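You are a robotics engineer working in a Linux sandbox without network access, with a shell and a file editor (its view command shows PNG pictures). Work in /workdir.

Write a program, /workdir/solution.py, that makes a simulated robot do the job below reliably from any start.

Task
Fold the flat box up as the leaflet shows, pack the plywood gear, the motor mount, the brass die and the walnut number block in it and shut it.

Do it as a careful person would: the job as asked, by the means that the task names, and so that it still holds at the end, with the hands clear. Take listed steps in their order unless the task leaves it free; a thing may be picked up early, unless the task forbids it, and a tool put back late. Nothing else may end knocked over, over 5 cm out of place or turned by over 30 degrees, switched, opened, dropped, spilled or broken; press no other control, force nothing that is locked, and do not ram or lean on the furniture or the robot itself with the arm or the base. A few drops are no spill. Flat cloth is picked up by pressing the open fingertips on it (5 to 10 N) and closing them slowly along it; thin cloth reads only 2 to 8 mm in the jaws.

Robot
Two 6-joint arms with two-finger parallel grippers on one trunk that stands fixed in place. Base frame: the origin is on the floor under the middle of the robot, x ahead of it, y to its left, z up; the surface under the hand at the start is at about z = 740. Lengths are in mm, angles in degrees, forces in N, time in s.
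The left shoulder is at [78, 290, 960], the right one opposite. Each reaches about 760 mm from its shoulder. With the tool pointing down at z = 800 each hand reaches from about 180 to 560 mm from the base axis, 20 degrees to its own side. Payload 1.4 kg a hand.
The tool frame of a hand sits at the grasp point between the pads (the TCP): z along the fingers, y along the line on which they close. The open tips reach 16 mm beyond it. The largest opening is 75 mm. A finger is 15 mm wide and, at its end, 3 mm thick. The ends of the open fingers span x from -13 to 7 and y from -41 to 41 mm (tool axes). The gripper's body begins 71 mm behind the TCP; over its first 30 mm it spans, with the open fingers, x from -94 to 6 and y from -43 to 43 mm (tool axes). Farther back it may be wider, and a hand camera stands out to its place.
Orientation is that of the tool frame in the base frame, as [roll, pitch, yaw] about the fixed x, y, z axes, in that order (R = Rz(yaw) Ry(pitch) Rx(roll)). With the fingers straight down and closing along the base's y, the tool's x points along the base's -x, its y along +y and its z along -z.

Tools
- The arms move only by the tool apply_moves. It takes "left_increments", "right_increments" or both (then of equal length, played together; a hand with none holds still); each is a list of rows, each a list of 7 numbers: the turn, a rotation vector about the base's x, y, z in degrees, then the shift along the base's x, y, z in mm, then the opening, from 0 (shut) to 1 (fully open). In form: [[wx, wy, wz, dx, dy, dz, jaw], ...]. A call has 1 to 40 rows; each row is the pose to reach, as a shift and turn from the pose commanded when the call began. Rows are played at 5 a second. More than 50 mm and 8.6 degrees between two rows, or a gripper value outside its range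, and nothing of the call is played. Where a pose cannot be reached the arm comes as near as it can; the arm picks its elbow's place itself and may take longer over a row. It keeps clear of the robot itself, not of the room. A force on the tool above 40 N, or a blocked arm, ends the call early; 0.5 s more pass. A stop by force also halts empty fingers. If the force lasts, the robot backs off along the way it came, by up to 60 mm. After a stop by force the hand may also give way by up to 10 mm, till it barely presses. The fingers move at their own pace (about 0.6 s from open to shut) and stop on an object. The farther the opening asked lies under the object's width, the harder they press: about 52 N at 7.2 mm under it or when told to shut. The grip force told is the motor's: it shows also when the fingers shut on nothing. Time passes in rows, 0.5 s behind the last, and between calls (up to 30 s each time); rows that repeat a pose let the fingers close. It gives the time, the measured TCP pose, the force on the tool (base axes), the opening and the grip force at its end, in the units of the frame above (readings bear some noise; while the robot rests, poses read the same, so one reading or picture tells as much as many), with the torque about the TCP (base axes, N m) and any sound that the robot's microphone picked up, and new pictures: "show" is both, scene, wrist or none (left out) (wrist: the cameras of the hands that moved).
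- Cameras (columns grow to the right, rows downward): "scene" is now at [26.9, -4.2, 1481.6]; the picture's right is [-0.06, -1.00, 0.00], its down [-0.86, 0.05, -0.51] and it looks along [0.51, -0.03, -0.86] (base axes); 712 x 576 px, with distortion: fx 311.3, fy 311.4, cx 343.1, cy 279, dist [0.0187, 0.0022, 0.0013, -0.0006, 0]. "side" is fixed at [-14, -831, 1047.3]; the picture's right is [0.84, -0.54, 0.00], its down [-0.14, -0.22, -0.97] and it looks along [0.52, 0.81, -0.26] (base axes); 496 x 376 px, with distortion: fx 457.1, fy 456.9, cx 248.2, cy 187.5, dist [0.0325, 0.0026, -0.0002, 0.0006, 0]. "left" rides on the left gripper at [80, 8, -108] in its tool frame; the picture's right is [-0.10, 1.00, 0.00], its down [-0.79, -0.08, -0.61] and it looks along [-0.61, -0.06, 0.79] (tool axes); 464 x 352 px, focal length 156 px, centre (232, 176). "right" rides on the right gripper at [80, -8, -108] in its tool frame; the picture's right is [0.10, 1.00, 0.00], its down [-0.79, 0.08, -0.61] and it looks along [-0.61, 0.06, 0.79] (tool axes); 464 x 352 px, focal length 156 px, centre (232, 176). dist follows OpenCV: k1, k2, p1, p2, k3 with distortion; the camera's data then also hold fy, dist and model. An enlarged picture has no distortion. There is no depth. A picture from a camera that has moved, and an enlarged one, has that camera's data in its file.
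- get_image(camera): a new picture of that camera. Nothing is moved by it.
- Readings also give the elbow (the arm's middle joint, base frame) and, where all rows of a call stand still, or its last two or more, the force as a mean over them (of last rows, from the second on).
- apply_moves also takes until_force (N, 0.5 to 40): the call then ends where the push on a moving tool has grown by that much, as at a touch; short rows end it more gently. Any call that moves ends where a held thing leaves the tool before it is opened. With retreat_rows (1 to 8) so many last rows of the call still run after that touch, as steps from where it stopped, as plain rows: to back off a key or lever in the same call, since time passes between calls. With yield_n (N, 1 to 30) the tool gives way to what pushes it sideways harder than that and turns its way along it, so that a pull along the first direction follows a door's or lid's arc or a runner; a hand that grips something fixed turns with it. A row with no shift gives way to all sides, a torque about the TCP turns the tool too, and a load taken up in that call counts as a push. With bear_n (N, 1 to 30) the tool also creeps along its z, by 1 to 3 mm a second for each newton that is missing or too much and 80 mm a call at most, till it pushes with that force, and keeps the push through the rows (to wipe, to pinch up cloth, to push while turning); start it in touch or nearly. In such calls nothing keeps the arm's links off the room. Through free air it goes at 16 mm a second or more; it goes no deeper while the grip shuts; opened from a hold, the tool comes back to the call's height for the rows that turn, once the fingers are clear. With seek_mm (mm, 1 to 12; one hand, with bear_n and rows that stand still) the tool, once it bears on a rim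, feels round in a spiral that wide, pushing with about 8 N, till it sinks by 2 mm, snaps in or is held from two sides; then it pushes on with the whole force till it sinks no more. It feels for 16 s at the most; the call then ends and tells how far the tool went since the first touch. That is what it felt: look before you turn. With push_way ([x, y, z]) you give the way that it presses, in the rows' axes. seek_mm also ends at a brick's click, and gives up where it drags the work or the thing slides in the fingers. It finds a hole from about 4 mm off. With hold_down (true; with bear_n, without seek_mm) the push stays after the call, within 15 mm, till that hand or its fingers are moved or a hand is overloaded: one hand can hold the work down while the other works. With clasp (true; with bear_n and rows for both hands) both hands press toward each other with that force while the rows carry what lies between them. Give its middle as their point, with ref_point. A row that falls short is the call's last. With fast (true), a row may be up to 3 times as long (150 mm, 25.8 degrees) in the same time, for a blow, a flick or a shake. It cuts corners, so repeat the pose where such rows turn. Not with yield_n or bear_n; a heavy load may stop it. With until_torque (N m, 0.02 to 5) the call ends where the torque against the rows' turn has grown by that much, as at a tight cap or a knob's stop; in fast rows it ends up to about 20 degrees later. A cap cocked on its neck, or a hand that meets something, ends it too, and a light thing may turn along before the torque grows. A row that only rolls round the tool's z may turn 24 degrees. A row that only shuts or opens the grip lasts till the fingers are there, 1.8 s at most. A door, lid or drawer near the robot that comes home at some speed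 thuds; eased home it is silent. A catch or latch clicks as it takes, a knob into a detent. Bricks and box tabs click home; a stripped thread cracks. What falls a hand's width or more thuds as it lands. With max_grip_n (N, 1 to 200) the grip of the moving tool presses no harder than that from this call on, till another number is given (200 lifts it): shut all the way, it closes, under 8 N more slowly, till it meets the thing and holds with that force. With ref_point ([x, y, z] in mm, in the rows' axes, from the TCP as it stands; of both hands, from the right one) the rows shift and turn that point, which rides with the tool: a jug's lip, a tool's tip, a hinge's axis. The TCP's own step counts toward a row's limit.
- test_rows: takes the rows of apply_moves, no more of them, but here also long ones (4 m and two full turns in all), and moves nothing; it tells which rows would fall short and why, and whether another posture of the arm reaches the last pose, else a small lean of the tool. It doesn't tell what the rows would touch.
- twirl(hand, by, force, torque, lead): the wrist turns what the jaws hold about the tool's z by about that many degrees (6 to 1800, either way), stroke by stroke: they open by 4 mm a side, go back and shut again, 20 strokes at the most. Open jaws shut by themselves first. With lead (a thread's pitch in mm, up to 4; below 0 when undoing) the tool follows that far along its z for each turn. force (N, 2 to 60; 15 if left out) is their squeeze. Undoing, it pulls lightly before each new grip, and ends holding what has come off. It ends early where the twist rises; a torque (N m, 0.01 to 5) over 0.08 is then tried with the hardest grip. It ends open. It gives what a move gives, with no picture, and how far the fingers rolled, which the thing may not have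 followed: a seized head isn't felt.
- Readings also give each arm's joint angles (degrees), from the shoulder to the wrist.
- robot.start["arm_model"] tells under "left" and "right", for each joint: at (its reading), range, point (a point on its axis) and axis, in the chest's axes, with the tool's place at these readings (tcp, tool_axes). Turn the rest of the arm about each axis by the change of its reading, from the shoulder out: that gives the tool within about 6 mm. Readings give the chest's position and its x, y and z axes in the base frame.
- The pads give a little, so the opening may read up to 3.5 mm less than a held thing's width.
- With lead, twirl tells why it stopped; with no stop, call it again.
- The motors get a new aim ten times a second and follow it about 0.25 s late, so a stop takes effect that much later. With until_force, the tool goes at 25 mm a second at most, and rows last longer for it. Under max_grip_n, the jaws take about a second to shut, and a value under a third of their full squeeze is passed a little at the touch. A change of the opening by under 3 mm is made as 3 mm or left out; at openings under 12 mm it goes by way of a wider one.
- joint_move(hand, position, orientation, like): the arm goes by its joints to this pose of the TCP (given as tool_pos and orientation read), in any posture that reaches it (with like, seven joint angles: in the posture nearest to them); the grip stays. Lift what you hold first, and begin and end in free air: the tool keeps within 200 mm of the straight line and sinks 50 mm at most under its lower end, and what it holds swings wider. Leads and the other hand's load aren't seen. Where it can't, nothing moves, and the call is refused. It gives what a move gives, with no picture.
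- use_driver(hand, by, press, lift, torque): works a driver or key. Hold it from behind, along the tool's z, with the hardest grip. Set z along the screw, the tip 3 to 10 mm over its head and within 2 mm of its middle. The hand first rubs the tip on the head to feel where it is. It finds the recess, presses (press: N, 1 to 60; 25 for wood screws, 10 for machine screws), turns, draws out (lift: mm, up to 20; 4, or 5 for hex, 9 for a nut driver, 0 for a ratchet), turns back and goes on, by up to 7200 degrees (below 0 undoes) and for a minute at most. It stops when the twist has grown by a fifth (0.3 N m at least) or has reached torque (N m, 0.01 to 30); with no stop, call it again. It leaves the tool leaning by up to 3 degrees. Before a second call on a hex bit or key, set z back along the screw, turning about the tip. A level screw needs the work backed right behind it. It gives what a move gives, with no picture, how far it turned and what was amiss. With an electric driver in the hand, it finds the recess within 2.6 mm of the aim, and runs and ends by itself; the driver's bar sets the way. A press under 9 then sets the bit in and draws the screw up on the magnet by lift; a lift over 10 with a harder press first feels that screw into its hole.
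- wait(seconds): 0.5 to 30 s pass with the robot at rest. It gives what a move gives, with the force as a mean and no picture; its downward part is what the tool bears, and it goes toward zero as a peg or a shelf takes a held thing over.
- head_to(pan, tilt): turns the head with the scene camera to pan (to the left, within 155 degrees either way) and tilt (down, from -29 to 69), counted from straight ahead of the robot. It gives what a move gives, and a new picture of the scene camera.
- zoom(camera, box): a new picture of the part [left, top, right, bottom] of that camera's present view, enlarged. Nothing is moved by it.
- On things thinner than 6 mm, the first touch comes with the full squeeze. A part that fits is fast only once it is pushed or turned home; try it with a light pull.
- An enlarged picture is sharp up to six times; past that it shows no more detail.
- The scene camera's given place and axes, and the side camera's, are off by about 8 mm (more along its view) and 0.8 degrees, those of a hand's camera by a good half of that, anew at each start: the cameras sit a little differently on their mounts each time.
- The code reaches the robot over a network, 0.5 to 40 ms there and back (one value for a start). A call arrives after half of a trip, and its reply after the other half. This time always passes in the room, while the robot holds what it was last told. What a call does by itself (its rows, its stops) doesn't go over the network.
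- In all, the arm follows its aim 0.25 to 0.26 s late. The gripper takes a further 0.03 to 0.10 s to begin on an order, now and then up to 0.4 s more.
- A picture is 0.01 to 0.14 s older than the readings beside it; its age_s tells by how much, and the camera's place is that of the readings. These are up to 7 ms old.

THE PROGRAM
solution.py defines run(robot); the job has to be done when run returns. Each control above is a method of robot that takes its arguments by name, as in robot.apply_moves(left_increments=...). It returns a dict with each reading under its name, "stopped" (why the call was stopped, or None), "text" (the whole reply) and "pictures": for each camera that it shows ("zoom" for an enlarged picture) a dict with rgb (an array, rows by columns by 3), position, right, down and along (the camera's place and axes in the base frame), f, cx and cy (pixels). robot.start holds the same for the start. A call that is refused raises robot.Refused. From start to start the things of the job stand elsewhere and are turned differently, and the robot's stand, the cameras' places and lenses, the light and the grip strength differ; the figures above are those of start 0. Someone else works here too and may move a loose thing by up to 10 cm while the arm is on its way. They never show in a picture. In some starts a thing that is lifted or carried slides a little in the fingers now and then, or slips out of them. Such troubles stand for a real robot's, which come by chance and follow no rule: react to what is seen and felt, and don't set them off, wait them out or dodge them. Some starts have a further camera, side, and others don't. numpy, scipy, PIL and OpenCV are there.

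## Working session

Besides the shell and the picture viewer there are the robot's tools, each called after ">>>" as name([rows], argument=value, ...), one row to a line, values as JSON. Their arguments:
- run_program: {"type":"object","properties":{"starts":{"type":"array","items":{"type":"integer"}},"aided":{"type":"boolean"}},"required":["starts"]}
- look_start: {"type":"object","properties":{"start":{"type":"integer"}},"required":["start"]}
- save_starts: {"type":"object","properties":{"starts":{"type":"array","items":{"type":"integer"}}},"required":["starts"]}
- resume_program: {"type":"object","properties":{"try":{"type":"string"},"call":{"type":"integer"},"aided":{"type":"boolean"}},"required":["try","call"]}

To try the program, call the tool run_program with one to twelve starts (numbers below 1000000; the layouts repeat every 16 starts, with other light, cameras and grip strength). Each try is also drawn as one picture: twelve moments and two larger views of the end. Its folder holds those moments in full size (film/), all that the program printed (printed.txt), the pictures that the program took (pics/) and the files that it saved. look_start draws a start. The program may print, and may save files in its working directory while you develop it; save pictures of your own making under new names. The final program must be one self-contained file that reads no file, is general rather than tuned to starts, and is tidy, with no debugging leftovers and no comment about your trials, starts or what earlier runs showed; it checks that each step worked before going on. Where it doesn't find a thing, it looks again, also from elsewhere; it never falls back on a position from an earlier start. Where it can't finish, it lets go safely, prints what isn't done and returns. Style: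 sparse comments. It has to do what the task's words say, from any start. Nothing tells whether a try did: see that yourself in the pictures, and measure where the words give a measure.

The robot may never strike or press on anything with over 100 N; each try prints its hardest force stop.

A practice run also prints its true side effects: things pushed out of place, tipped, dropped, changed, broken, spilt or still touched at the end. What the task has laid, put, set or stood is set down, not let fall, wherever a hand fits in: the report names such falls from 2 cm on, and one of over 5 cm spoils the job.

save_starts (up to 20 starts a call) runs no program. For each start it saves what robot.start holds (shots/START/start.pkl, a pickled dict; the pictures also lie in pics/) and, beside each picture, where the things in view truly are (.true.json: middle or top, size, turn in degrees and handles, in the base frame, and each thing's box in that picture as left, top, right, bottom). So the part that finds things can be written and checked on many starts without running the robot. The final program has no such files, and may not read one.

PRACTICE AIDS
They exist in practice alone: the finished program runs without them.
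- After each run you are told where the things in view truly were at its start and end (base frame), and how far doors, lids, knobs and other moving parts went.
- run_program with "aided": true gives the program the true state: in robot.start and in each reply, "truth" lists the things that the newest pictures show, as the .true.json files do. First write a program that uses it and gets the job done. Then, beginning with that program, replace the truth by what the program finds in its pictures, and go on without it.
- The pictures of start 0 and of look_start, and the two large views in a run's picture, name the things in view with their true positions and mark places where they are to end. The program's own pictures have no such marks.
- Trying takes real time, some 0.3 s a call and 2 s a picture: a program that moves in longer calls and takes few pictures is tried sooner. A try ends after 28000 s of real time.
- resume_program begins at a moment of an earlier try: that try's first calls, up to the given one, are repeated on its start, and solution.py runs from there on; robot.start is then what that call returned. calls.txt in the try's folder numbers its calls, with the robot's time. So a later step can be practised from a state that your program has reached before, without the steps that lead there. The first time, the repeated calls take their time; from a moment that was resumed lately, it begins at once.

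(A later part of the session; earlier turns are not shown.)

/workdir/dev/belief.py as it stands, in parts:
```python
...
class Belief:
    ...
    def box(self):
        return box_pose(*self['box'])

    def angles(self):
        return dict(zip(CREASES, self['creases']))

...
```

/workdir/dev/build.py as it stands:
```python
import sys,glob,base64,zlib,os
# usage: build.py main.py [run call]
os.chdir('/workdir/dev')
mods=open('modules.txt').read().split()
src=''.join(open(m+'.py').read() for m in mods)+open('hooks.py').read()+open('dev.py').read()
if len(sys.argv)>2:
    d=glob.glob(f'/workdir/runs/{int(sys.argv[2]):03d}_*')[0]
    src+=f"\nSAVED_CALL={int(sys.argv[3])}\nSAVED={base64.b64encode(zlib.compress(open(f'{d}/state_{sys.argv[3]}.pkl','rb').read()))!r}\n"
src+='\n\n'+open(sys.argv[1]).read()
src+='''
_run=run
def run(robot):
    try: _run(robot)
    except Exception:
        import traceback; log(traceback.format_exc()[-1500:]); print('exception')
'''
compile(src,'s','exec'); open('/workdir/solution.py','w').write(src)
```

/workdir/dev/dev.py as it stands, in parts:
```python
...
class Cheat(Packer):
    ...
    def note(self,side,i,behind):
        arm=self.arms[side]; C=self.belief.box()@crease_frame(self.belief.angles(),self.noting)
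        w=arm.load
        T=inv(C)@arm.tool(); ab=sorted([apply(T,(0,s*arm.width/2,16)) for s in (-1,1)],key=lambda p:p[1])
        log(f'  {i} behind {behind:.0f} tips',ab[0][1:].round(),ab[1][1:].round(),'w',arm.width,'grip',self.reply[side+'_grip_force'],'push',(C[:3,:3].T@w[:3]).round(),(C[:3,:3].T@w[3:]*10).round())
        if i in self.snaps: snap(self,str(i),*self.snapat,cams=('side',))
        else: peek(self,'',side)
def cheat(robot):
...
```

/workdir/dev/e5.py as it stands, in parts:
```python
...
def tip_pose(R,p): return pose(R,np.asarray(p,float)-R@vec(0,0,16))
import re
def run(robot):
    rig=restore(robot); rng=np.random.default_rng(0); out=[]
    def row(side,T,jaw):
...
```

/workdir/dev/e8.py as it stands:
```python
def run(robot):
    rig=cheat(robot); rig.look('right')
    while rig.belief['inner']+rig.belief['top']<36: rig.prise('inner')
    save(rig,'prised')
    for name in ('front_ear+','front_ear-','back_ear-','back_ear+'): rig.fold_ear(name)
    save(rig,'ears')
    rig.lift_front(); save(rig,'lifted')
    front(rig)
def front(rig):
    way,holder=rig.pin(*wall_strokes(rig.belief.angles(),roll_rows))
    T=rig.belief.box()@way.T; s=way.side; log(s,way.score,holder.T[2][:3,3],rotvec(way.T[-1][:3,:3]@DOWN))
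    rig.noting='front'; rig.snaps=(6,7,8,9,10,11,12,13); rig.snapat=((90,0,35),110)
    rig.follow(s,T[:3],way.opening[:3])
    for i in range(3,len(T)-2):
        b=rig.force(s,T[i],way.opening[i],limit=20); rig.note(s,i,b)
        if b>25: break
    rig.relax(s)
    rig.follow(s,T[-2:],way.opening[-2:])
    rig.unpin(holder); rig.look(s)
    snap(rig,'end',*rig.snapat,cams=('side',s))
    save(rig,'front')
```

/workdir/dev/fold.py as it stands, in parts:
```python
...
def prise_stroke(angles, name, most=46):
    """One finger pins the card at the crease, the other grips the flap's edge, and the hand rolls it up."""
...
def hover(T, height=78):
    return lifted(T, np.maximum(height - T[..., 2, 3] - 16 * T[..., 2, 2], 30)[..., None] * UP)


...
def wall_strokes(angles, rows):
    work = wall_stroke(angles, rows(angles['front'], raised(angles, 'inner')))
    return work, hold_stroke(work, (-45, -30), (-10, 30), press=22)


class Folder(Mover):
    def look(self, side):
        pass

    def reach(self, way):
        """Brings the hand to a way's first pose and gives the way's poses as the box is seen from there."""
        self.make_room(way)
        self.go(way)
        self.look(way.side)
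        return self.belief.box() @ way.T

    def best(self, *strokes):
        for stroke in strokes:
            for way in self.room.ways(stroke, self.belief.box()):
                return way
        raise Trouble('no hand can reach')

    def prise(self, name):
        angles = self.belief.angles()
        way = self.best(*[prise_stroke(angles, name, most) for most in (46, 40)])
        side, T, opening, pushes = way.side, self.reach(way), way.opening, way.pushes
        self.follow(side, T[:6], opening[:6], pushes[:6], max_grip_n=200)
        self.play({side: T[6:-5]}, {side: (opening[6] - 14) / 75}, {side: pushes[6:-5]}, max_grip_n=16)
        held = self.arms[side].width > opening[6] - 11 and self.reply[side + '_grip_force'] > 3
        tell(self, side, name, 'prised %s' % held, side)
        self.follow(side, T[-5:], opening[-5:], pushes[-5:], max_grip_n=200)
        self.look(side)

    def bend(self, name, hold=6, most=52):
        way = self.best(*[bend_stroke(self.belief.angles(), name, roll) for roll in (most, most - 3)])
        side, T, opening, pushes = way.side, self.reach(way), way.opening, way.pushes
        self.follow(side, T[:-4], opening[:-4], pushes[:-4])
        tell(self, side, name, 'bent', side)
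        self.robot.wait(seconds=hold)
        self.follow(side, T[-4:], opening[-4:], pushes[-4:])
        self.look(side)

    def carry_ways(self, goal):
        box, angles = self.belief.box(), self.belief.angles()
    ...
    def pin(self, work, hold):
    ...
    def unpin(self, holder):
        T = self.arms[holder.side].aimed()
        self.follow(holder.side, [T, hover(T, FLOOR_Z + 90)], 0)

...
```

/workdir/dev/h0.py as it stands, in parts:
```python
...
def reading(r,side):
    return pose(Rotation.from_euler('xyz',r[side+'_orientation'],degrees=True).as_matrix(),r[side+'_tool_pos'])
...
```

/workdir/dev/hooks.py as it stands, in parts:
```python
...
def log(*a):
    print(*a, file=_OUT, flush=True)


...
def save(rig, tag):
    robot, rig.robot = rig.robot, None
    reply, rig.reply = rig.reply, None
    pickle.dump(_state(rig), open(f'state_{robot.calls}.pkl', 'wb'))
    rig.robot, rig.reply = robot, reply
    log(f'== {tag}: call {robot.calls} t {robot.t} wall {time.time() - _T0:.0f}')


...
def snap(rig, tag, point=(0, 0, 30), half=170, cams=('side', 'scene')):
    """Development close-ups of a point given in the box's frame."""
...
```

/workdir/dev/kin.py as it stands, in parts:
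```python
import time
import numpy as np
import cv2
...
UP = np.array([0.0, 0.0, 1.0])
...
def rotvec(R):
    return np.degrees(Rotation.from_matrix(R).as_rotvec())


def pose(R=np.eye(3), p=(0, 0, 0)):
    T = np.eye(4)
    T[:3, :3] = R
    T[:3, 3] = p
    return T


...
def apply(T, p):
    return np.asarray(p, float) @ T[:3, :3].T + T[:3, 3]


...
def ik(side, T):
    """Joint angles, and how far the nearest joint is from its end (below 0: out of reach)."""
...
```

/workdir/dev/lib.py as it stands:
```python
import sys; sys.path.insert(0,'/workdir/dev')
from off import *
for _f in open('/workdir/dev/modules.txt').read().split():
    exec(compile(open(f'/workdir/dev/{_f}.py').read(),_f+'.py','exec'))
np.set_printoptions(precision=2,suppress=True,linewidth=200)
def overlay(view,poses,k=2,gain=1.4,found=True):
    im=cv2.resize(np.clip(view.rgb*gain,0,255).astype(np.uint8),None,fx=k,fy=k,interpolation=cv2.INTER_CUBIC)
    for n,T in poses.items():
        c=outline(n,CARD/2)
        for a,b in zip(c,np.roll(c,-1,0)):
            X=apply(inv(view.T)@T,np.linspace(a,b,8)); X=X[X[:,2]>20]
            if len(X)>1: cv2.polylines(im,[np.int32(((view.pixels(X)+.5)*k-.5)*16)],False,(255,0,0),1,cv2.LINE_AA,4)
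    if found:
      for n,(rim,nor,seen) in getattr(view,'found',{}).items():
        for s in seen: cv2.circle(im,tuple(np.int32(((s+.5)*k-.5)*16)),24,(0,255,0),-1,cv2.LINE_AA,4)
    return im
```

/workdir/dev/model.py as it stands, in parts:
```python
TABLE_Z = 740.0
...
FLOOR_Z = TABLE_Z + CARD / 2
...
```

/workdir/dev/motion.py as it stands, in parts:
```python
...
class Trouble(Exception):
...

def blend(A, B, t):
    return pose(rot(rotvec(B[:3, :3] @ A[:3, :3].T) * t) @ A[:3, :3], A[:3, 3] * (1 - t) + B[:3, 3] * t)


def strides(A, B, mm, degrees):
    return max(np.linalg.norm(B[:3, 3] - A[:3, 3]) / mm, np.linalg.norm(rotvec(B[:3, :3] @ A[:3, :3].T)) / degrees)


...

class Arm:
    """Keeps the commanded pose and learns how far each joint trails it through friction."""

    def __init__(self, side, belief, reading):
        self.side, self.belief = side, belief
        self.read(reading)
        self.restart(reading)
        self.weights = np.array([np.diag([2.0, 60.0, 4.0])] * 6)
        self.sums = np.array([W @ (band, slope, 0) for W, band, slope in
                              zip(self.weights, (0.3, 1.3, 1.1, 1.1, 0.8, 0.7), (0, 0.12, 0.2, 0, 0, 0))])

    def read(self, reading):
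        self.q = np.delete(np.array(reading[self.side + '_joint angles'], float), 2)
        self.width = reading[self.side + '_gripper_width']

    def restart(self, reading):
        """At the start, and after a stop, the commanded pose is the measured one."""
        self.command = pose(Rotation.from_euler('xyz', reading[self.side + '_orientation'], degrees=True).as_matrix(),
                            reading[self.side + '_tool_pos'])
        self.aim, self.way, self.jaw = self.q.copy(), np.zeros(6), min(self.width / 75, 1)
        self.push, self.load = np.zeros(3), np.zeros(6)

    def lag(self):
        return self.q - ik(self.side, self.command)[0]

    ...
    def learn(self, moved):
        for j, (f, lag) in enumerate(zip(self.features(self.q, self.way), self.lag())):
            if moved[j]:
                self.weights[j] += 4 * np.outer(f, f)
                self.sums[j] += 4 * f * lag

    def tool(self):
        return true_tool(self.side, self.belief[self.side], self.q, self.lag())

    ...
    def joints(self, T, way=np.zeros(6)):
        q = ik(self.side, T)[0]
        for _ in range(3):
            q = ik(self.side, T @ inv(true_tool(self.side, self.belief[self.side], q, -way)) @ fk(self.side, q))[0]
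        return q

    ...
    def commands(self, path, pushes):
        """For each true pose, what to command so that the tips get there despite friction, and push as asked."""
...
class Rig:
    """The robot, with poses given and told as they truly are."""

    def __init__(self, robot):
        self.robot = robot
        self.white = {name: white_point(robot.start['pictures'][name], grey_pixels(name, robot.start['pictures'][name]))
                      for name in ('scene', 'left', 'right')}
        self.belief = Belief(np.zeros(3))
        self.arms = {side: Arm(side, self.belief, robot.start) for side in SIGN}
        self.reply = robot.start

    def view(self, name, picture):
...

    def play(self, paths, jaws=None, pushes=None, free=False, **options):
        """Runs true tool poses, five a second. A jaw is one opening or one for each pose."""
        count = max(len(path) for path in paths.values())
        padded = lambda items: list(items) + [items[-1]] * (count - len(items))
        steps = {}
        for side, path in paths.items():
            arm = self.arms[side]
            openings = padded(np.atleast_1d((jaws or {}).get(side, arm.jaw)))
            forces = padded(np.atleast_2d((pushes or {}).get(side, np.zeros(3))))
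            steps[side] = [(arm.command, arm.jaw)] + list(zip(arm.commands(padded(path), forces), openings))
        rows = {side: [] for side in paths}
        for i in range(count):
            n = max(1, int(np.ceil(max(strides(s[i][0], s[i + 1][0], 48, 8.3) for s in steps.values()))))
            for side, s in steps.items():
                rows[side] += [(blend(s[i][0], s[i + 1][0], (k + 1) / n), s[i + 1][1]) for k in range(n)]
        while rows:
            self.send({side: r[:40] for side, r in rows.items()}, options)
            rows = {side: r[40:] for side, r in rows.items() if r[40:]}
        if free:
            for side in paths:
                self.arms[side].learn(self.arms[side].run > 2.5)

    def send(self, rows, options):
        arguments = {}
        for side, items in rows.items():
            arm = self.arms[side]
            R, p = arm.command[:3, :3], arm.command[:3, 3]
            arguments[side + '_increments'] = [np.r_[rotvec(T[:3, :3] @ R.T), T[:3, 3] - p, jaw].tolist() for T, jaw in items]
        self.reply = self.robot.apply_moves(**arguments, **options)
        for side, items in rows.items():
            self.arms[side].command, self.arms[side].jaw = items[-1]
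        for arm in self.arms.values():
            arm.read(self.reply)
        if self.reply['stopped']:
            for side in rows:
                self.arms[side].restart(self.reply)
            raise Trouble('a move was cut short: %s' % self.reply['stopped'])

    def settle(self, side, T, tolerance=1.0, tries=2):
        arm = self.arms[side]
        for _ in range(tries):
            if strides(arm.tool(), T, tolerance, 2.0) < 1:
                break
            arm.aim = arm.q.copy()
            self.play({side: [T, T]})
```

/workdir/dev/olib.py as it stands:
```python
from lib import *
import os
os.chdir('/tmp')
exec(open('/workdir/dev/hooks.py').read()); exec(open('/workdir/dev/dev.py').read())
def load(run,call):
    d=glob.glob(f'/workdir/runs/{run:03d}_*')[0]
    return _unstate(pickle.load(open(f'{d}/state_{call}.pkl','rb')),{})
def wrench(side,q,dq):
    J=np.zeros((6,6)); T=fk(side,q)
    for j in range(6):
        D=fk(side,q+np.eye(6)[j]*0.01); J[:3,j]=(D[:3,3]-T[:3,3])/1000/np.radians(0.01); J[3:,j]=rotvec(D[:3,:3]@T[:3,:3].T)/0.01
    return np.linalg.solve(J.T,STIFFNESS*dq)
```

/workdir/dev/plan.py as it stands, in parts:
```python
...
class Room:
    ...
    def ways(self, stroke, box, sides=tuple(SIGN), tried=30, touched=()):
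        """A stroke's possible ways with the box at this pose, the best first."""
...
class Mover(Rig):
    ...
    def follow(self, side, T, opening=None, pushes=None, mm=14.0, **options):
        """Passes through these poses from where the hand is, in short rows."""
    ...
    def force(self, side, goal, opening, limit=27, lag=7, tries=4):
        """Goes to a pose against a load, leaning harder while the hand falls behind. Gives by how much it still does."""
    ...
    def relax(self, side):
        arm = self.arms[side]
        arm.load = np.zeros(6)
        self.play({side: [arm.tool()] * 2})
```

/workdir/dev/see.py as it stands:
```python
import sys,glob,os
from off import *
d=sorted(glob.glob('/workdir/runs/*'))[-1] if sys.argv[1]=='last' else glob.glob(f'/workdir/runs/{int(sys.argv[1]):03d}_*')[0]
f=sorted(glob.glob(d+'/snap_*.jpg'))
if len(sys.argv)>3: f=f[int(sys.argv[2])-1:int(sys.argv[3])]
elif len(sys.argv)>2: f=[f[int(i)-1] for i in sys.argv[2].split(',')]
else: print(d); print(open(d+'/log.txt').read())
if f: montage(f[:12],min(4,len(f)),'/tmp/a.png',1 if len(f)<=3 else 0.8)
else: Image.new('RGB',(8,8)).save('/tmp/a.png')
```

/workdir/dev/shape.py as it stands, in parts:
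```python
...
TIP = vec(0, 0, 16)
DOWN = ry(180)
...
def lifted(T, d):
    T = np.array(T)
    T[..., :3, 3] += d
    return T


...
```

```bash
cd /workdir/dev; cat > t2.py <<'E'
from olib import *
rig=load(42,226); A=rig.belief.angles(); B=rig.belief.box()
for name,a in (('inner',0),('inner',17),('wing+',0),('flap',0)):
  s=prise_stroke({**A,name:a},name,46); ws=rig.room.ways(s,B)
  if not ws: continue
  w=ws[0]; arm=rig.arms[w.side]; T=B@w.T
  arm.aim=arm.joints(T[0]); C=arm.commands(list(T),w.pushes)
  print(name,a,w.side)
  print(np.array([wrench(w.side,arm.joints(t),ik(w.side,c)[0]-arm.joints(t))[:3] for t,c in zip(T,C)]).round().T)
E
python3 t2.py
```

```text
inner 0 left
[[  4.   0.   0.   0.   0.   0.   0.   0.  11.  11.  11.  11.  11.  10.  10.  10.  11.  11.  11.  11.  11.  11.  -8.  -8.  -8.  -8.  -9.]
 [ -0.   2.   2.   2.   2.   2.   2.   2. -10. -10. -10. -11. -13. -14. -16. -18. -20. -23. -23. -23. -23. -23.  19.  16.  15.  13.  12.]
 [  8.  -6.  -6.  -6. -15. -24. -24. -24. -21. -21. -20. -20. -20. -20. -20. -20. -19. -18. -18. -18. -18. -18.  -9.  -2.   4.   3.   2.]]
inner 17 left
[[ -9.   0.   0.   0.   0.   0.   0.   0.  11.  11.  11.  11.  11.  10.  10.  10.  11.  11.  11.  11.  11.  11.  -8.  -8.  -8.  -8.  -9.]
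 [  9.   2.   2.   2.   2.   2.   2.   2. -10. -10. -10. -11. -13. -14. -16. -18. -20. -24. -24. -24. -24. -24.  19.  16.  15.  13.  12.]
 [  3.  -6.  -6.  -6. -15. -24. -24. -24. -21. -21. -20. -20. -20. -20. -20. -20. -19. -18. -18. -18. -18. -18.  -9.  -2.   4.   3.   2.]]
wing+ 0 right
[[  1.   2.   2.   2.   2.   2.  -4.  -4.   8.   8.   8.   8.   8.   9.   9.   9.  10.  10.  10.  10.  10.  10.  -8.  -8.  -8.  -8.  -8.]
 [ -4.  -4.  -4.  -4.  -4.  -4.  -6.  -6.  -2.  -2.  -2.  -2.  -2.  -2.  -2.  -1.  -1.  -1.  -1.  -1.  -1.  -1.   2.   1.   2.   2.   2.]
 [  8.  -6.  -6.  -6. -15. -24. -13. -13. -20. -20. -20. -20. -21. -21. -18. -16. -15. -14. -14. -14. -14. -14.  -4.  -1.   5.   4.   3.]]
flap 0 right
[[ -9.   2.   2.   2.   2.   2.   2.   2.  -8.  -8.  -8.  -8.  11.  11.  11.  11.  10.  10.  10.  10.  10.  10.  -8.  -8.  -9. -10.   1.]
 [  6.   2.   2.   2.   2.   2.   2.   2.   5.   5.   5.   4.   1.   2.   3.   4.   5.   6.   6.   6.   6.   6.  -6.  -5.  -4.  -3.  -2.]
 [  3.  -6.  -6.  -6. -15. -24. -24. -24. -13. -13. -13. -13. -21. -21. -21. -21. -21. -20. -20. -20. -20. -20.  -9.  -1.   5.   4.   7.]]
```

```bash
cd /workdir/dev; python3 - <<'E'
s=open('fold.py').read()
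old=s[s.index("    def best(self"):s.index("    def prise(self")]
s=s.replace(old,'''    def best(self, *strokes):
        """The best way of any of these strokes, the earlier ones preferred; after a mishap, one of the next best."""
        ways = [(way.score - 3 * i, way) for i, stroke in enumerate(strokes) for way in self.room.ways(stroke, self.belief.box())]
        if not ways:
            raise Trouble('no hand can reach')
        return max(ways, key=lambda item: item[0] + self.mishaps * self.chance.uniform(0, 4))[1]

    def withdraw(self):
        """Lets go and lifts whichever hand is down at the work."""
        for side, arm in self.arms.items():
            T = arm.tool()
            if apply(T, TIP)[2] < TABLE_Z + 85:
                arm.load = np.zeros(6)
                opening = min(arm.width + 14, 75) if arm.width > 1 else 0
                self.play({side: [T] * 3}, {side: opening / 75})
                self.follow(side, [lifted(T, -15 * T[:3, 2]), hover(lifted(T, -25 * T[:3, 2]), FLOOR_Z + 95)])

    def attempt(self, action, *arguments):
        try:
            action(*arguments)
            self.mishaps = 0
        except Stopped:
            self.mishaps += 1
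            self.withdraw()
            self.look('left')

''')
s=s.replace("class Folder(Mover):\n","class Folder(Mover):\n    mishaps = 0\n    chance = np.random.default_rng(5)\n\n")
s=s.replace("side, T, opening, pushes = way.side, self.reach(way), way.opening, way.pushes\n        self.follow(side, T[:6]","side, T, opening, pushes = way.side, self.reach(way), way.opening, way.pushes * (0.85 if self.mishaps else 1)\n        self.follow(side, T[:6]")
open('fold.py','w').write(s)
s=open('motion.py').read()
s=s.replace("raise Trouble('a move was cut short","raise Stopped('a move was cut short")
s=s.replace('''    pass


def blend''','''    pass


class Stopped(Trouble):
    pass


def blend''')
open('motion.py','w').write(s)
E
sed -i "s/<36: rig.prise('inner')/<36: rig.attempt(rig.prise,'inner')/" e8.py; python3 build.py e8.py 42 226
```

```text
(no output)
```

>>> resume_program(try="042_start14", call=226, aided=true)

```text
start 14: the program ran to its end; ended at 566 s after 120 calls; force stops 0; side effects: parts box is still touched; parts box inner is still touched; picture: runs/044_start14/film.png
truly, at the start (base frame, mm): flat box middle [325.0, -154.0, 741.0], turned 123.0 degrees; plywood gear middle [702.0, 155.0, 749.0], turned 101.0 degrees; flat box inside top [324.0, -155.0, 743.0], turned 123.0 degrees; motor mount middle [558.0, -33.0, 748.0], turned 109.0 degrees; brass die middle [504.0, 60.0, 748.0], turned 18.0 degrees; walnut number block middle [713.0, -9.0, 749.0], turned 27.0 degrees; flat box right side middle [264.0, -60.0, 741.0], turned to -0.0 degrees (shut 90.0, open 0.0); flat box back wall middle [236.0, -213.0, 741.0], turned to -0.0 degrees (shut 90.0, open 0.0); flat box front wall middle [415.0, -96.0, 741.0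], turned to -0.0 degrees (shut 90.0, open 0.0); flat box right back ear middle [175.0, -119.0, 741.0], turned to 0.0 degrees (shut 90.0, open 0.0); flat box right front ear middle [354.0, -2.0, 741.0], turned to -0.0 degrees (shut 90.0, open 0.0); flat box left side middle [387.0, -248.0, 741.0], turned to 0.0 degrees (shut 90.0, open 0.0); flat box wall top middle [439.0, -80.0, 741.0], turned to -0.0 degrees (shut 90.0, open 0.0); flat box inner wall middle [463.0, -64.0, 741.0], turned to -0.0 degrees (shut 90.0, open 0.0); flat box left back ear middle [297.0, -306.0, 741.0], turned to 0.0 degrees (shut 90.0, open 0.0); flat box left front ear middle [477.0, -189.0, 741.0], turned to -0.0 degrees (shut 90.0, open 0.0)
truly, at the end (base frame, mm): flat box middle [395.0, -83.0, 741.0], turned 171.0 degrees; plywood gear middle [701.0, 121.0, 765.0], turned 148.0 degrees; flat box inside top [395.0, -84.0, 743.0], turned 171.0 degrees; motor mount middle [596.0, -128.0, 748.0], turned 90.0 degrees; brass die middle [614.0, 34.0, 748.0], turned 0.0 degrees; walnut number block middle [684.0, -36.0, 749.0], turned 27.0 degrees; flat box front wall middle [408.0, -2.0, 767.0], turned to 90.5 degrees (shut 90.0, open 0.0); flat box inner wall middle [407.0, -10.0, 772.0], turned to 122.5 degrees (shut 90.0, open 0.0); flat box wall top middle [407.0, -5.0, 795.0], turned to 51.5 degrees (shut 90.0, open 0.0); flat box right front ear middle [350.0, 4.0, 768.0], turned to 89.9 degrees (shut 90.0, open 0.0); flat box back wall middle [379.0, -189.0, 742.0], turned to 0.2 degrees (shut 90.0, open 0.0); flat box left back ear middle [441.0, -175.0, 768.0], turned to 77.7 degrees (shut 90.0, open 0.0); flat box right back ear middle [323.0, -157.0, 768.0], turned to 76.1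 degrees (shut 90.0, open 0.0); flat box left front ear middle [465.0, -14.0, 768.0], turned to 89.9 degrees (shut 90.0, open 0.0); flat box left side middle [482.0, -96.0, 767.0], turned to 87.5 degrees (shut 90.0, open 0.0); flat box right side middle [309.0, -69.0, 767.0], turned to 87.5 degrees (shut 90.0, open 0.0)
truly, parts that move: flat box right side turns from 90 (shut) to 0 (open) degrees: -0 at the start, -0 to 87.5 on the way, 87.5 at the end; flat box back wall turns from 90 (shut) to 0 (open) degrees: -0 at the start, -0 to 0.3 on the way, 0.2 at the end; flat box front wall turns from 90 (shut) to 0 (open) degrees: -0 at the start, -1.1 to 92.1 on the way, 90.5 at the end; flat box right back ear turns from 90 (shut) to 0 (open) degrees: 0 at the start, -0.7 to 134.7 on the way, 76.1 at the end; flat box right front ear turns from 90 (shut) to 0 (open) degrees: -0 at the start, -0.8 to 131.9 on the way, 89.9 at the end; flat box left side turns from 90 (shut) to 0 (open) degrees: 0 at the start, 0 to 87.5 on the way, 87.5 at the end; flat box wall top turns from 90 (shut) to 0 (open) degrees: -0 at the start, -0.1 to 51.5 on the way, 51.5 at the end; flat box inner wall turns from 90 (shut) to 0 (open) degrees: -0 at the start, -0 to 122.5 on the way, 122.5 at the end
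exception
```

```bash
cd /workdir/dev; python3 see.py last | tail -n +3 | grep -v "t0 $" | cut -c1-170
```

```text
   look 371.1 box 394,-90,741 80 t0 front_ear+=-0.8
      prised False tips [-1.8  2.9] [26.4 32.8] grip 0.0 w 41.1 F [-0.8  3.4 12.2] M [-0.2 -0.4 -0.5] 10.8
   look 379.7 box 393,-88,742 80 t0 front=-0.8 inner=10.8 top=3.5
      prised True tips [-1.8  5. ] [31.4 37.1] grip 12.2 w 46.2 F [-1.5  3.7 13.7] M [-2.8  0.7 -0.8] 53.2
   look 389.8 box 393,-87,742 81 t0 inner=23.5
      prised False tips [-5.   3.7] [22.8 29.8] grip 0.1 w 38.1 F [-1.3  1.6 12.8] M [-1.7  0.3 -0.3] 78.1
   look 400.4 box 395,-83,742 81 t0 inner=39.6 top=5.3
== prised: call 249 t 400.4 wall 48
   look 414.2 box 395,-83,741 81 t0 front=1.0
   * ear box 395,-83,741 81 t0 front_ear+=131.4 side+=78.9
   look 427.9 box 395,-83,741 81 t0 front_ear+=74.3
   * ear box 395,-83,741 81 t0 front_ear-=132.7 side-=77.9
   look 450.6 box 395,-83,741 81 t0 front_ear-=75.0
   * ear box 395,-83,741 81 t0 back_ear-=137.2 side-=82.5
   look 477.9 box 395,-83,741 81 t0 back_ear-=77.8
   * ear box 395,-83,741 81 t0 back_ear+=134.7 side+=77.8
   look 500.6 box 395,-83,741 81 t0 back_ear+=76.2
== ears: call 295 t 500.6 wall 185
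      lifted tips [22.  73.4] [23.9 74. ] grip 54.8 w 2.0 F [-3.7  5.8 -1.7] M [-0.1  0.4 -0.8] 55.3
box 395,-83,741 81 t0 front=55.3 inner=43.9 front_ear-=79.6 side-=78.2 front_ear+=77.7 side+=75.2 top=9.0
   look 531.5 box 395,-82,741 81 t0 front=27.5 inner=39.8 front_ear-=75.0 front_ear+=74.3 top=6.1
== lifted: call 307 t 531.5 wall 224
left 7.6 [-48.7  -4.8  17.7] [-18.8 -18.8 -88.6]
  3 behind 4 tips [65. 60.] [102.  43.] w 40.1 grip 0.1 push [-0. -0. -0.] [0. 0. 0.]
  4 behind 7 tips [46. 71.] [88. 52.] w 45.9 grip 0.1 push [-0. -1. -0.] [0. 0. 0.]
   *  box 395,-82,741 81 t0 front=40.4 inner=43.6 top=7.1
  5 behind 5 tips [17. 80.] [65. 59.] w 52.7 grip 0.2 push [-0. -2. -0.] [0. 0. 0.]
   *  box 395,-82,741 81 t0 front=54.4 inner=56.1 front_ear-=78.2 side-=76.5 front_ear+=76.8 top=10.4
  6 behind 4 tips [-9. 79.] [39. 59.] w 52.7 grip 0.1 push [-0. -2. -1.] [0. 0. 0.]
   [1] 6 side: box 395,-82,741 81 t0 front=71.2 inner=59.5 front_ear-=84.0 front_ear+=83.3 side+=74.1 top=11.4
  7 behind 7 tips [-27.  70.] [22. 51.] w 53.0 grip 0.2 push [ 0. -1. -4.] [0. 0. 0.]
   [2] 7 side: box 395,-82,741 81 t0 front=83.2 inner=67.0 front_ear-=87.6 front_ear+=89.4 top=12.9
  8 behind 11 tips [-37.  61.] [10. 42.] w 50.3 grip 2.1 push [-0.  3. -7.] [0. 0. 0.]
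   [3] 8 side: box 395,-82,741 81 t0 front=92.0 inner=72.6 front_ear-=98.3 side-=77.6 front_ear+=103.2 side+=76.9 top=12.1
  9 behind 11 tips [-36.  55.] [ 6. 39.] w 44.9 grip 3.3 push [  2.   4. -16.] [0. 0. 0.]
   [4] 9 side: box 395,-83,741 81 t0 inner=78.2 side-=79.0 side+=79.3 top=14.3
  10 behind 11 tips [-34.  45.] [ 2. 34.] w 37.7 grip 10.4 push [  4.   3. -19.] [0. 0. 0.]
   [5] 10 side: box 395,-83,741 81 t0 inner=91.4 front_ear-=96.5 side-=80.9 front_ear+=101.8 side+=82.2 top=10.6
  11 behind 7 tips [-25.  27.] [ 3. 21.] w 28.2 grip 7.7 push [  3.   3. -18.] [0. 0. 0.]
   [6] 11 side: box 395,-83,741 81 t0 front=89.5 inner=115.5 front_ear-=89.5 side-=84.9 front_ear+=89.6 side+=85.4 top=29.3
   >> 346 stopped in row 1 (left hand): the held thing left the tool; the commanded pose is now the measured one
Traceback (most recent call last):
  File "solution.py", line 1591, in run
    try: _run(robot)
         ~~~~^^^^^^^
  File "solution.py", line 1574, in run
    front(rig)
    ~~~~~^^^^^
  File "solution.py", line 1581, in front
    b=rig.force(s,T[i],way.opening[i],limit=20); rig.note(s,i,b)
  File "solution.py", line 986, in force
    self.follow(side, goal, opening, mm=10)
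    ~~~~~~~~~~~^^^^^^^^^^^^^^^^^^^^^^^^^^^^
  File "solution.py", line 981, in follow
    self.play({side: path}, {side: np.clip(jaws, 0, 1)}, {side: forces}, **options)
    ~~~~~~~~~^^^^^^^^^^^^^^^^^^^^^^^^^^^^^^^^^^^^^^^^^^^^^^^^^^^^^^^^^^^^^^^^^^^^^^
  File "solution.py", line 747, in play
    self.send({side: r[:40] for side, r in rows.items()}, options)
    ~~~~~~~~~^^^^^^^^^^^^^^^^^^^^^^^^^^^^^^^^^^^^^^^^^^^^^^^^^^^^^
  File "solution.py", line 767, in send
    raise Stopped('a move was cut short: %s' % self.reply['stopped'])
<run_path>.Stopped: a move was cut short: stopped in row 1 (left hand): the held thing left the tool; the commanded pose is now the measured one
```

View /tmp/a.png

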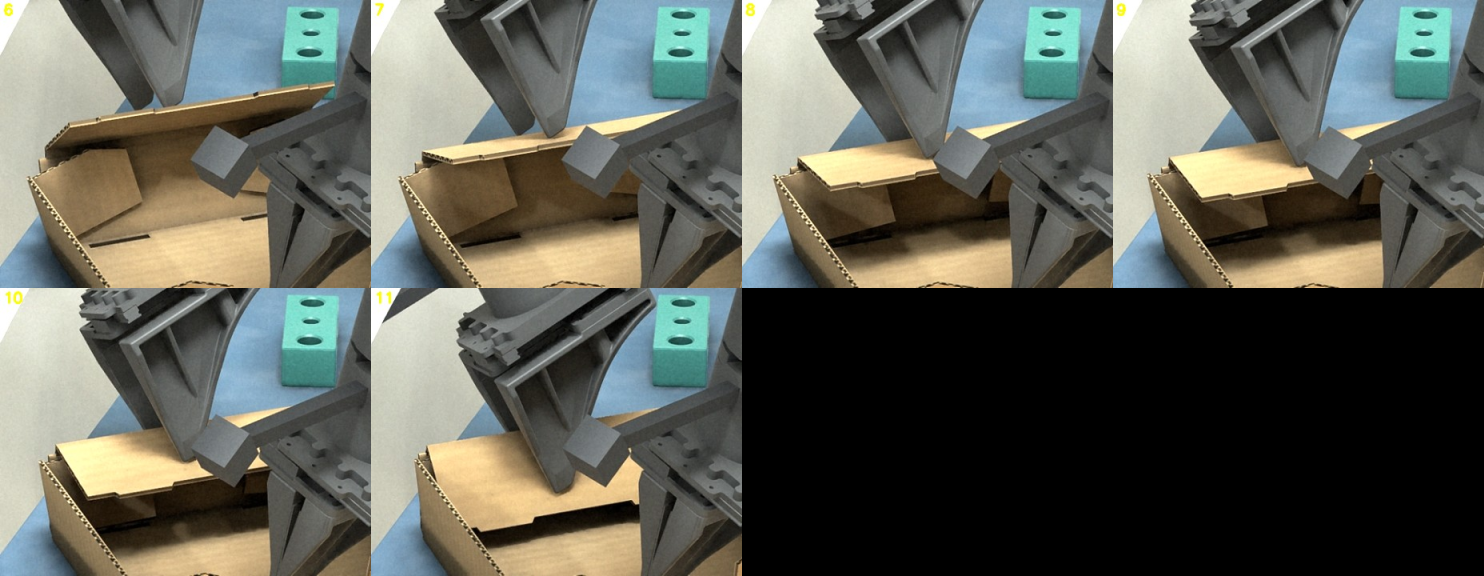

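```bash
cd /workdir/dev; python3 - <<'E'
s=open('motion.py').read()
a=s.index("    def play(self"); b=s.index("    def settle(")
s=s[:a]+'''    def play(self, paths, jaws=None, pushes=None, free=False, **options):
        """Runs true tool poses, five a second. A jaw is one opening or one for each pose."""
        count = max(len(path) for path in paths.values())
        padded = lambda items: list(items) + [items[-1]] * (count - len(items))
        steps = {}
        for side, path in paths.items():
            arm = self.arms[side]
            openings = padded(np.atleast_1d((jaws or {}).get(side, arm.jaw)))
            forces = padded(np.atleast_2d((pushes or {}).get(side, np.zeros(3))))
            steps[side] = list(zip(arm.commands(padded(path), forces), openings))
        for _ in range(12):
            steps = self.send(self.short_rows(steps), options)
            if not steps:
                break
        if free:
            for side in paths:
                self.arms[side].learn(self.arms[side].run > 2.5)

    def short_rows(self, steps):
        rows = {side: [(self.arms[side].command, None)] for side in steps}
        for step in zip(*steps.values()):
            last = [items[-1][0] for items in rows.values()]
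            n = max(1, int(np.ceil(max(strides(A, B, 48, 8.3) for A, (B, _) in zip(last, step)))))
            for items, A, (B, jaw) in zip(rows.values(), last, step):
                items += [(blend(A, B, (k + 1) / n), jaw) for k in range(n)]
        return {side: items[1:] for side, items in rows.items()}

    def send(self, rows, options):
        """Plays as many rows as fit in a call and gives those that are left. Card that yields between the jaws
        is reported as lost; that only interrupts a move, unless a part is being carried."""
        arguments, done = {}, 40
        for side, items in rows.items():
            arm = self.arms[side]
            R, p = arm.command[:3, :3], arm.command[:3, 3]
            arguments[side + '_increments'] = [np.r_[rotvec(T[:3, :3] @ R.T), T[:3, 3] - p, jaw].tolist() for T, jaw in items[:done]]
            arm.command, arm.jaw = items[:done][-1]
        self.reply = self.robot.apply_moves(**arguments, **options)
        for arm in self.arms.values():
            arm.read(self.reply)
        stop = self.reply['stopped']
        if stop:
            for side in rows:
                self.arms[side].command = measured_pose(self.reply, side)
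            if self.carried or 'left the tool' not in stop:
                for side in rows:
                    self.arms[side].restart()
                raise Stopped(stop)
            done = int(re.search(r'\\d+', stop + '1').group()) - 1
        return {side: items[done:] for side, items in rows.items() if items[done:]}

'''+s[b:]
old=s[s.index("    def restart(self"):s.index("    def lag(self")]
s=s.replace(old,'''    def restart(self):
        self.aim, self.way, self.jaw = self.q.copy(), np.zeros(6), min(self.width / 75, 1)
        self.push, self.load = np.zeros(3), np.zeros(6)

''')
s=s.replace("        self.restart(reading)\n","        self.restart()\n        self.command = measured_pose(reading, side)\n")
s=s.replace('''class Arm:''','''def measured_pose(reading, side):
    return pose(Rotation.from_euler('xyz', reading[side + '_orientation'], degrees=True).as_matrix(), reading[side + '_tool_pos'])


class Arm:''')
s=s.replace('''as they truly are."""
''','''as they truly are."""
    carried = None
''')
open('motion.py','w').write(s)
s=open('kin.py').read()
s=s.replace("import time\n","import re\nimport time\n")
open('kin.py','w').write(s)
E
cat > e7.py <<'E'
def run(robot):
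    rig=cheat(robot); rig.look('right')
    way,holder=rig.pin(*wall_strokes(rig.belief.angles(),roll_rows))
    T=rig.belief.box()@way.T; s=way.side; log(s,way.score,holder.T[2][:3,3],rotvec(way.T[-1][:3,:3]@DOWN))
    rig.noting='front'; rig.snaps=(12,13); rig.snapat=((90,0,35),110)
    rig.follow(s,T[:3],way.opening[:3])
    for i in range(3,len(T)-2):
        b=rig.force(s,T[i],way.opening[i],limit=20); rig.note(s,i,b); log('       holder',rig.reply[holder.side+'_contact_force'])
        if b>25: break
    save(rig,'pinched')
    arm=rig.arms[s]
    for f in (0,8,16,24):
        arm.load[:3]=0; rig.play({s:[T[-3]]*2},{s:0},{s:-f*UP}); rig.note(s,13,f)
    rig.relax(s)
    rig.follow(s,T[-2:],way.opening[-2:])
    rig.unpin(holder); rig.look(s)
    snap(rig,'end',*rig.snapat,cams=('side',s))
    save(rig,'front')
E
python3 build.py e7.py 44 307
```

```text
(no output)
```

>>> resume_program(try="044_start14", call=307, aided=true)

```text
start 14: the program ran to its end; ended at 580 s after 57 calls; force stops 0; side effects: none; picture: runs/045_start14/film.png
truly, at the start (base frame, mm): flat box middle [325.0, -154.0, 741.0], turned 123.0 degrees; plywood gear middle [702.0, 155.0, 749.0], turned 101.0 degrees; flat box inside top [324.0, -155.0, 743.0], turned 123.0 degrees; motor mount middle [558.0, -33.0, 748.0], turned 109.0 degrees; brass die middle [504.0, 60.0, 748.0], turned 18.0 degrees; walnut number block middle [713.0, -9.0, 749.0], turned 27.0 degrees; flat box right side middle [264.0, -60.0, 741.0], turned to -0.0 degrees (shut 90.0, open 0.0); flat box back wall middle [236.0, -213.0, 741.0], turned to -0.0 degrees (shut 90.0, open 0.0); flat box front wall middle [415.0, -96.0, 741.0], turned to -0.0 degrees (shut 90.0, open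 0.0); flat box right back ear middle [175.0, -119.0, 741.0], turned to 0.0 degrees (shut 90.0, open 0.0); flat box right front ear middle [354.0, -2.0, 741.0], turned to -0.0 degrees (shut 90.0, open 0.0); flat box left side middle [387.0, -248.0, 741.0], turned to 0.0 degrees (shut 90.0, open 0.0); flat box wall top middle [439.0, -80.0, 741.0], turned to -0.0 degrees (shut 90.0, open 0.0); flat box inner wall middle [463.0, -64.0, 741.0], turned to -0.0 degrees (shut 90.0, open 0.0); flat box left back ear middle [297.0, -306.0, 741.0], turned to 0.0 degrees (shut 90.0, open 0.0); flat box left front ear middle [477.0, -189.0, 741.0], turned to -0.0 degrees (shut 90.0, open 0.0)
truly, at the end (base frame, mm): flat box middle [388.0, -62.0, 741.0], turned 172.0 degrees; plywood gear middle [701.0, 121.0, 765.0], turned 148.0 degrees; flat box inside top [388.0, -63.0, 743.0], turned 172.0 degrees; motor mount middle [596.0, -128.0, 748.0], turned 90.0 degrees; brass die middle [614.0, 34.0, 748.0], turned 0.0 degrees; walnut number block middle [684.0, -36.0, 749.0], turned 27.0 degrees; flat box inner wall middle [401.0, 29.0, 799.0], turned to 71.1 degrees (shut 90.0, open 0.0); flat box wall top middle [404.0, 51.0, 785.0], turned to 30.8 degrees (shut 90.0, open 0.0); flat box right front ear middle [339.0, 29.0, 771.0], turned to 80.9 degrees (shut 90.0, open 0.0); flat box front wall middle [402.0, 35.0, 762.0], turned to 51.6 degrees (shut 90.0, open 0.0); flat box left front ear middle [459.0, 11.0, 770.0], turned to 83.0 degrees (shut 90.0, open 0.0); flat box right side middle [299.0, -48.0, 767.0], turned to 81.8 degrees (shut 90.0, open 0.0); flat box left back ear middle [438.0, -161.0, 769.0], turned to 62.2 degrees (shut 90.0, open 0.0); flat box left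 side middle [476.0, -75.0, 767.0], turned to 84.4 degrees (shut 90.0, open 0.0); flat box right back ear middle [313.0, -137.0, 771.0], turned to 75.5 degrees (shut 90.0, open 0.0); flat box back wall middle [372.0, -168.0, 742.0], turned to 0.0 degrees (shut 90.0, open 0.0)
truly, parts that move: flat box right side turns from 90 (shut) to 0 (open) degrees: -0 at the start, -0 to 87.7 on the way, 81.8 at the end; flat box back wall turns from 90 (shut) to 0 (open) degrees: -0 at the start, -0 to 10.3 on the way, 0 at the end; flat box front wall turns from 90 (shut) to 0 (open) degrees: -0 at the start, -1.1 to 92.1 on the way, 51.6 at the end; flat box right back ear turns from 90 (shut) to 0 (open) degrees: 0 at the start, -0.7 to 134.7 on the way, 75.5 at the end; flat box right front ear turns from 90 (shut) to 0 (open) degrees: -0 at the start, -0.8 to 131.9 on the way, 80.9 at the end; flat box left side turns from 90 (shut) to 0 (open) degrees: 0 at the start, 0 to 87.7 on the way, 84.4 at the end; flat box wall top turns from 90 (shut) to 0 (open) degrees: -0 at the start, -0.1 to 58.2 on the way, 30.8 at the end; flat box inner wall turns from 90 (shut) to 0 (open) degrees: -0 at the start, -0 to 123.9 on the way, 71.1 at the end
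```

```bash
cd /workdir/dev; python3 see.py last | tail -n +15 | grep -v "t0 $" | cut -c1-170
```

```text
  6 behind 6 tips [-13.  81.] [36. 60.] w 52.7 grip 0.0 push [-0. -2. -1.] [0. 0. 0.]
   *  box 395,-82,741 81 t0 front=71.2 inner=60.4 front_ear-=84.0 front_ear+=83.3 top=11.6
       holder [-1.1, 0.0, 24.2]
  7 behind 7 tips [-28.  70.] [22. 51.] w 53.0 grip 0.4 push [ 1. -0. -4.] [0. 0. 0.]
   *  box 395,-82,741 81 t0 front=81.0 inner=69.2 front_ear-=87.0 front_ear+=87.5 top=13.3
       holder [-1.6, 0.2, 23.8]
  8 behind 12 tips [-38.  62.] [ 9. 43.] w 50.3 grip 2.1 push [ 1.  5. -7.] [0. 0. 0.]
   *  box 395,-82,741 81 t0 front=90.7 inner=73.8 front_ear-=97.2 side-=77.5 front_ear+=102.4 side+=76.8 top=12.2
       holder [-1.0, 0.0, 25.4]
  9 behind 13 tips [-38.  55.] [ 5. 39.] w 45.2 grip 3.5 push [  2.   7. -12.] [0. 0. 0.]
   *  box 395,-82,741 81 t0 front=92.0 inner=79.9 front_ear-=99.2 side-=79.1 front_ear+=104.9 side+=79.4
       holder [-0.3, 0.2, 23.8]
  10 behind 12 tips [-34.  47.] [ 2. 35.] w 38.1 grip 10.8 push [  5.   4. -19.] [0. 0. 0.]
   *  box 395,-83,741 81 t0 inner=91.7 front_ear-=97.2 side-=80.8 front_ear+=103.1 side+=82.1 top=9.3
       holder [-0.1, 1.0, 24.6]
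   >> 345 stopped in row 1 (left hand): the held thing left the tool; the commanded pose is now the measured one
  11 behind 34 tips [-0.  2.] [28. -0.] w 28.2 grip 2.3 push [-6.  5.  5.] [0. 0. 0.]
   *  box 389,-56,741 83 t0 front=90.0 inner=122.7 back_ear-=61.9 front_ear-=89.6 side-=86.8 front_ear+=89.6 side+=86.8 top=32.3
       holder [-0.7, 1.3, 1.8]
== pinched: call 349 t 569.9 wall 242
  13 behind 0 tips [15. 16.] [23. 17.] w 8.8 grip 54.5 push [0. 0. 0.] [0. 0. 0.]
   [1] 13 side: box 388,-57,748 82 t5 back=4.7 inner=123.6 top=55.4
  13 behind 8 tips [14. 11.] [22. 11.] w 8.5 grip 55.1 push [0. 0. 0.] [0. 0. 0.]
   [2] 13 side: box 388,-58,745 82 t3 back=2.7 inner=121.5 top=57.9
  13 behind 16 tips [11.  3.] [20.  3.] w 8.8 grip 55.6 push [0. 0. 0.] [0. 0. 0.]
   [3] 13 side: box 387,-62,741 82 t0 back=0.1 side-=87.7 side+=87.7
  13 behind 24 tips [12.  2.] [20.  3.] w 8.8 grip 55.0 push [0. 0. 0.] [0. 0. 0.]
   look 579.9 box 388,-62,741 82 t0 front=51.6 inner=71.1 front_ear-=83.0 side-=84.4 front_ear+=80.9 side+=81.8 top=30.8
== front: call 364 t 579.9 wall 266
```

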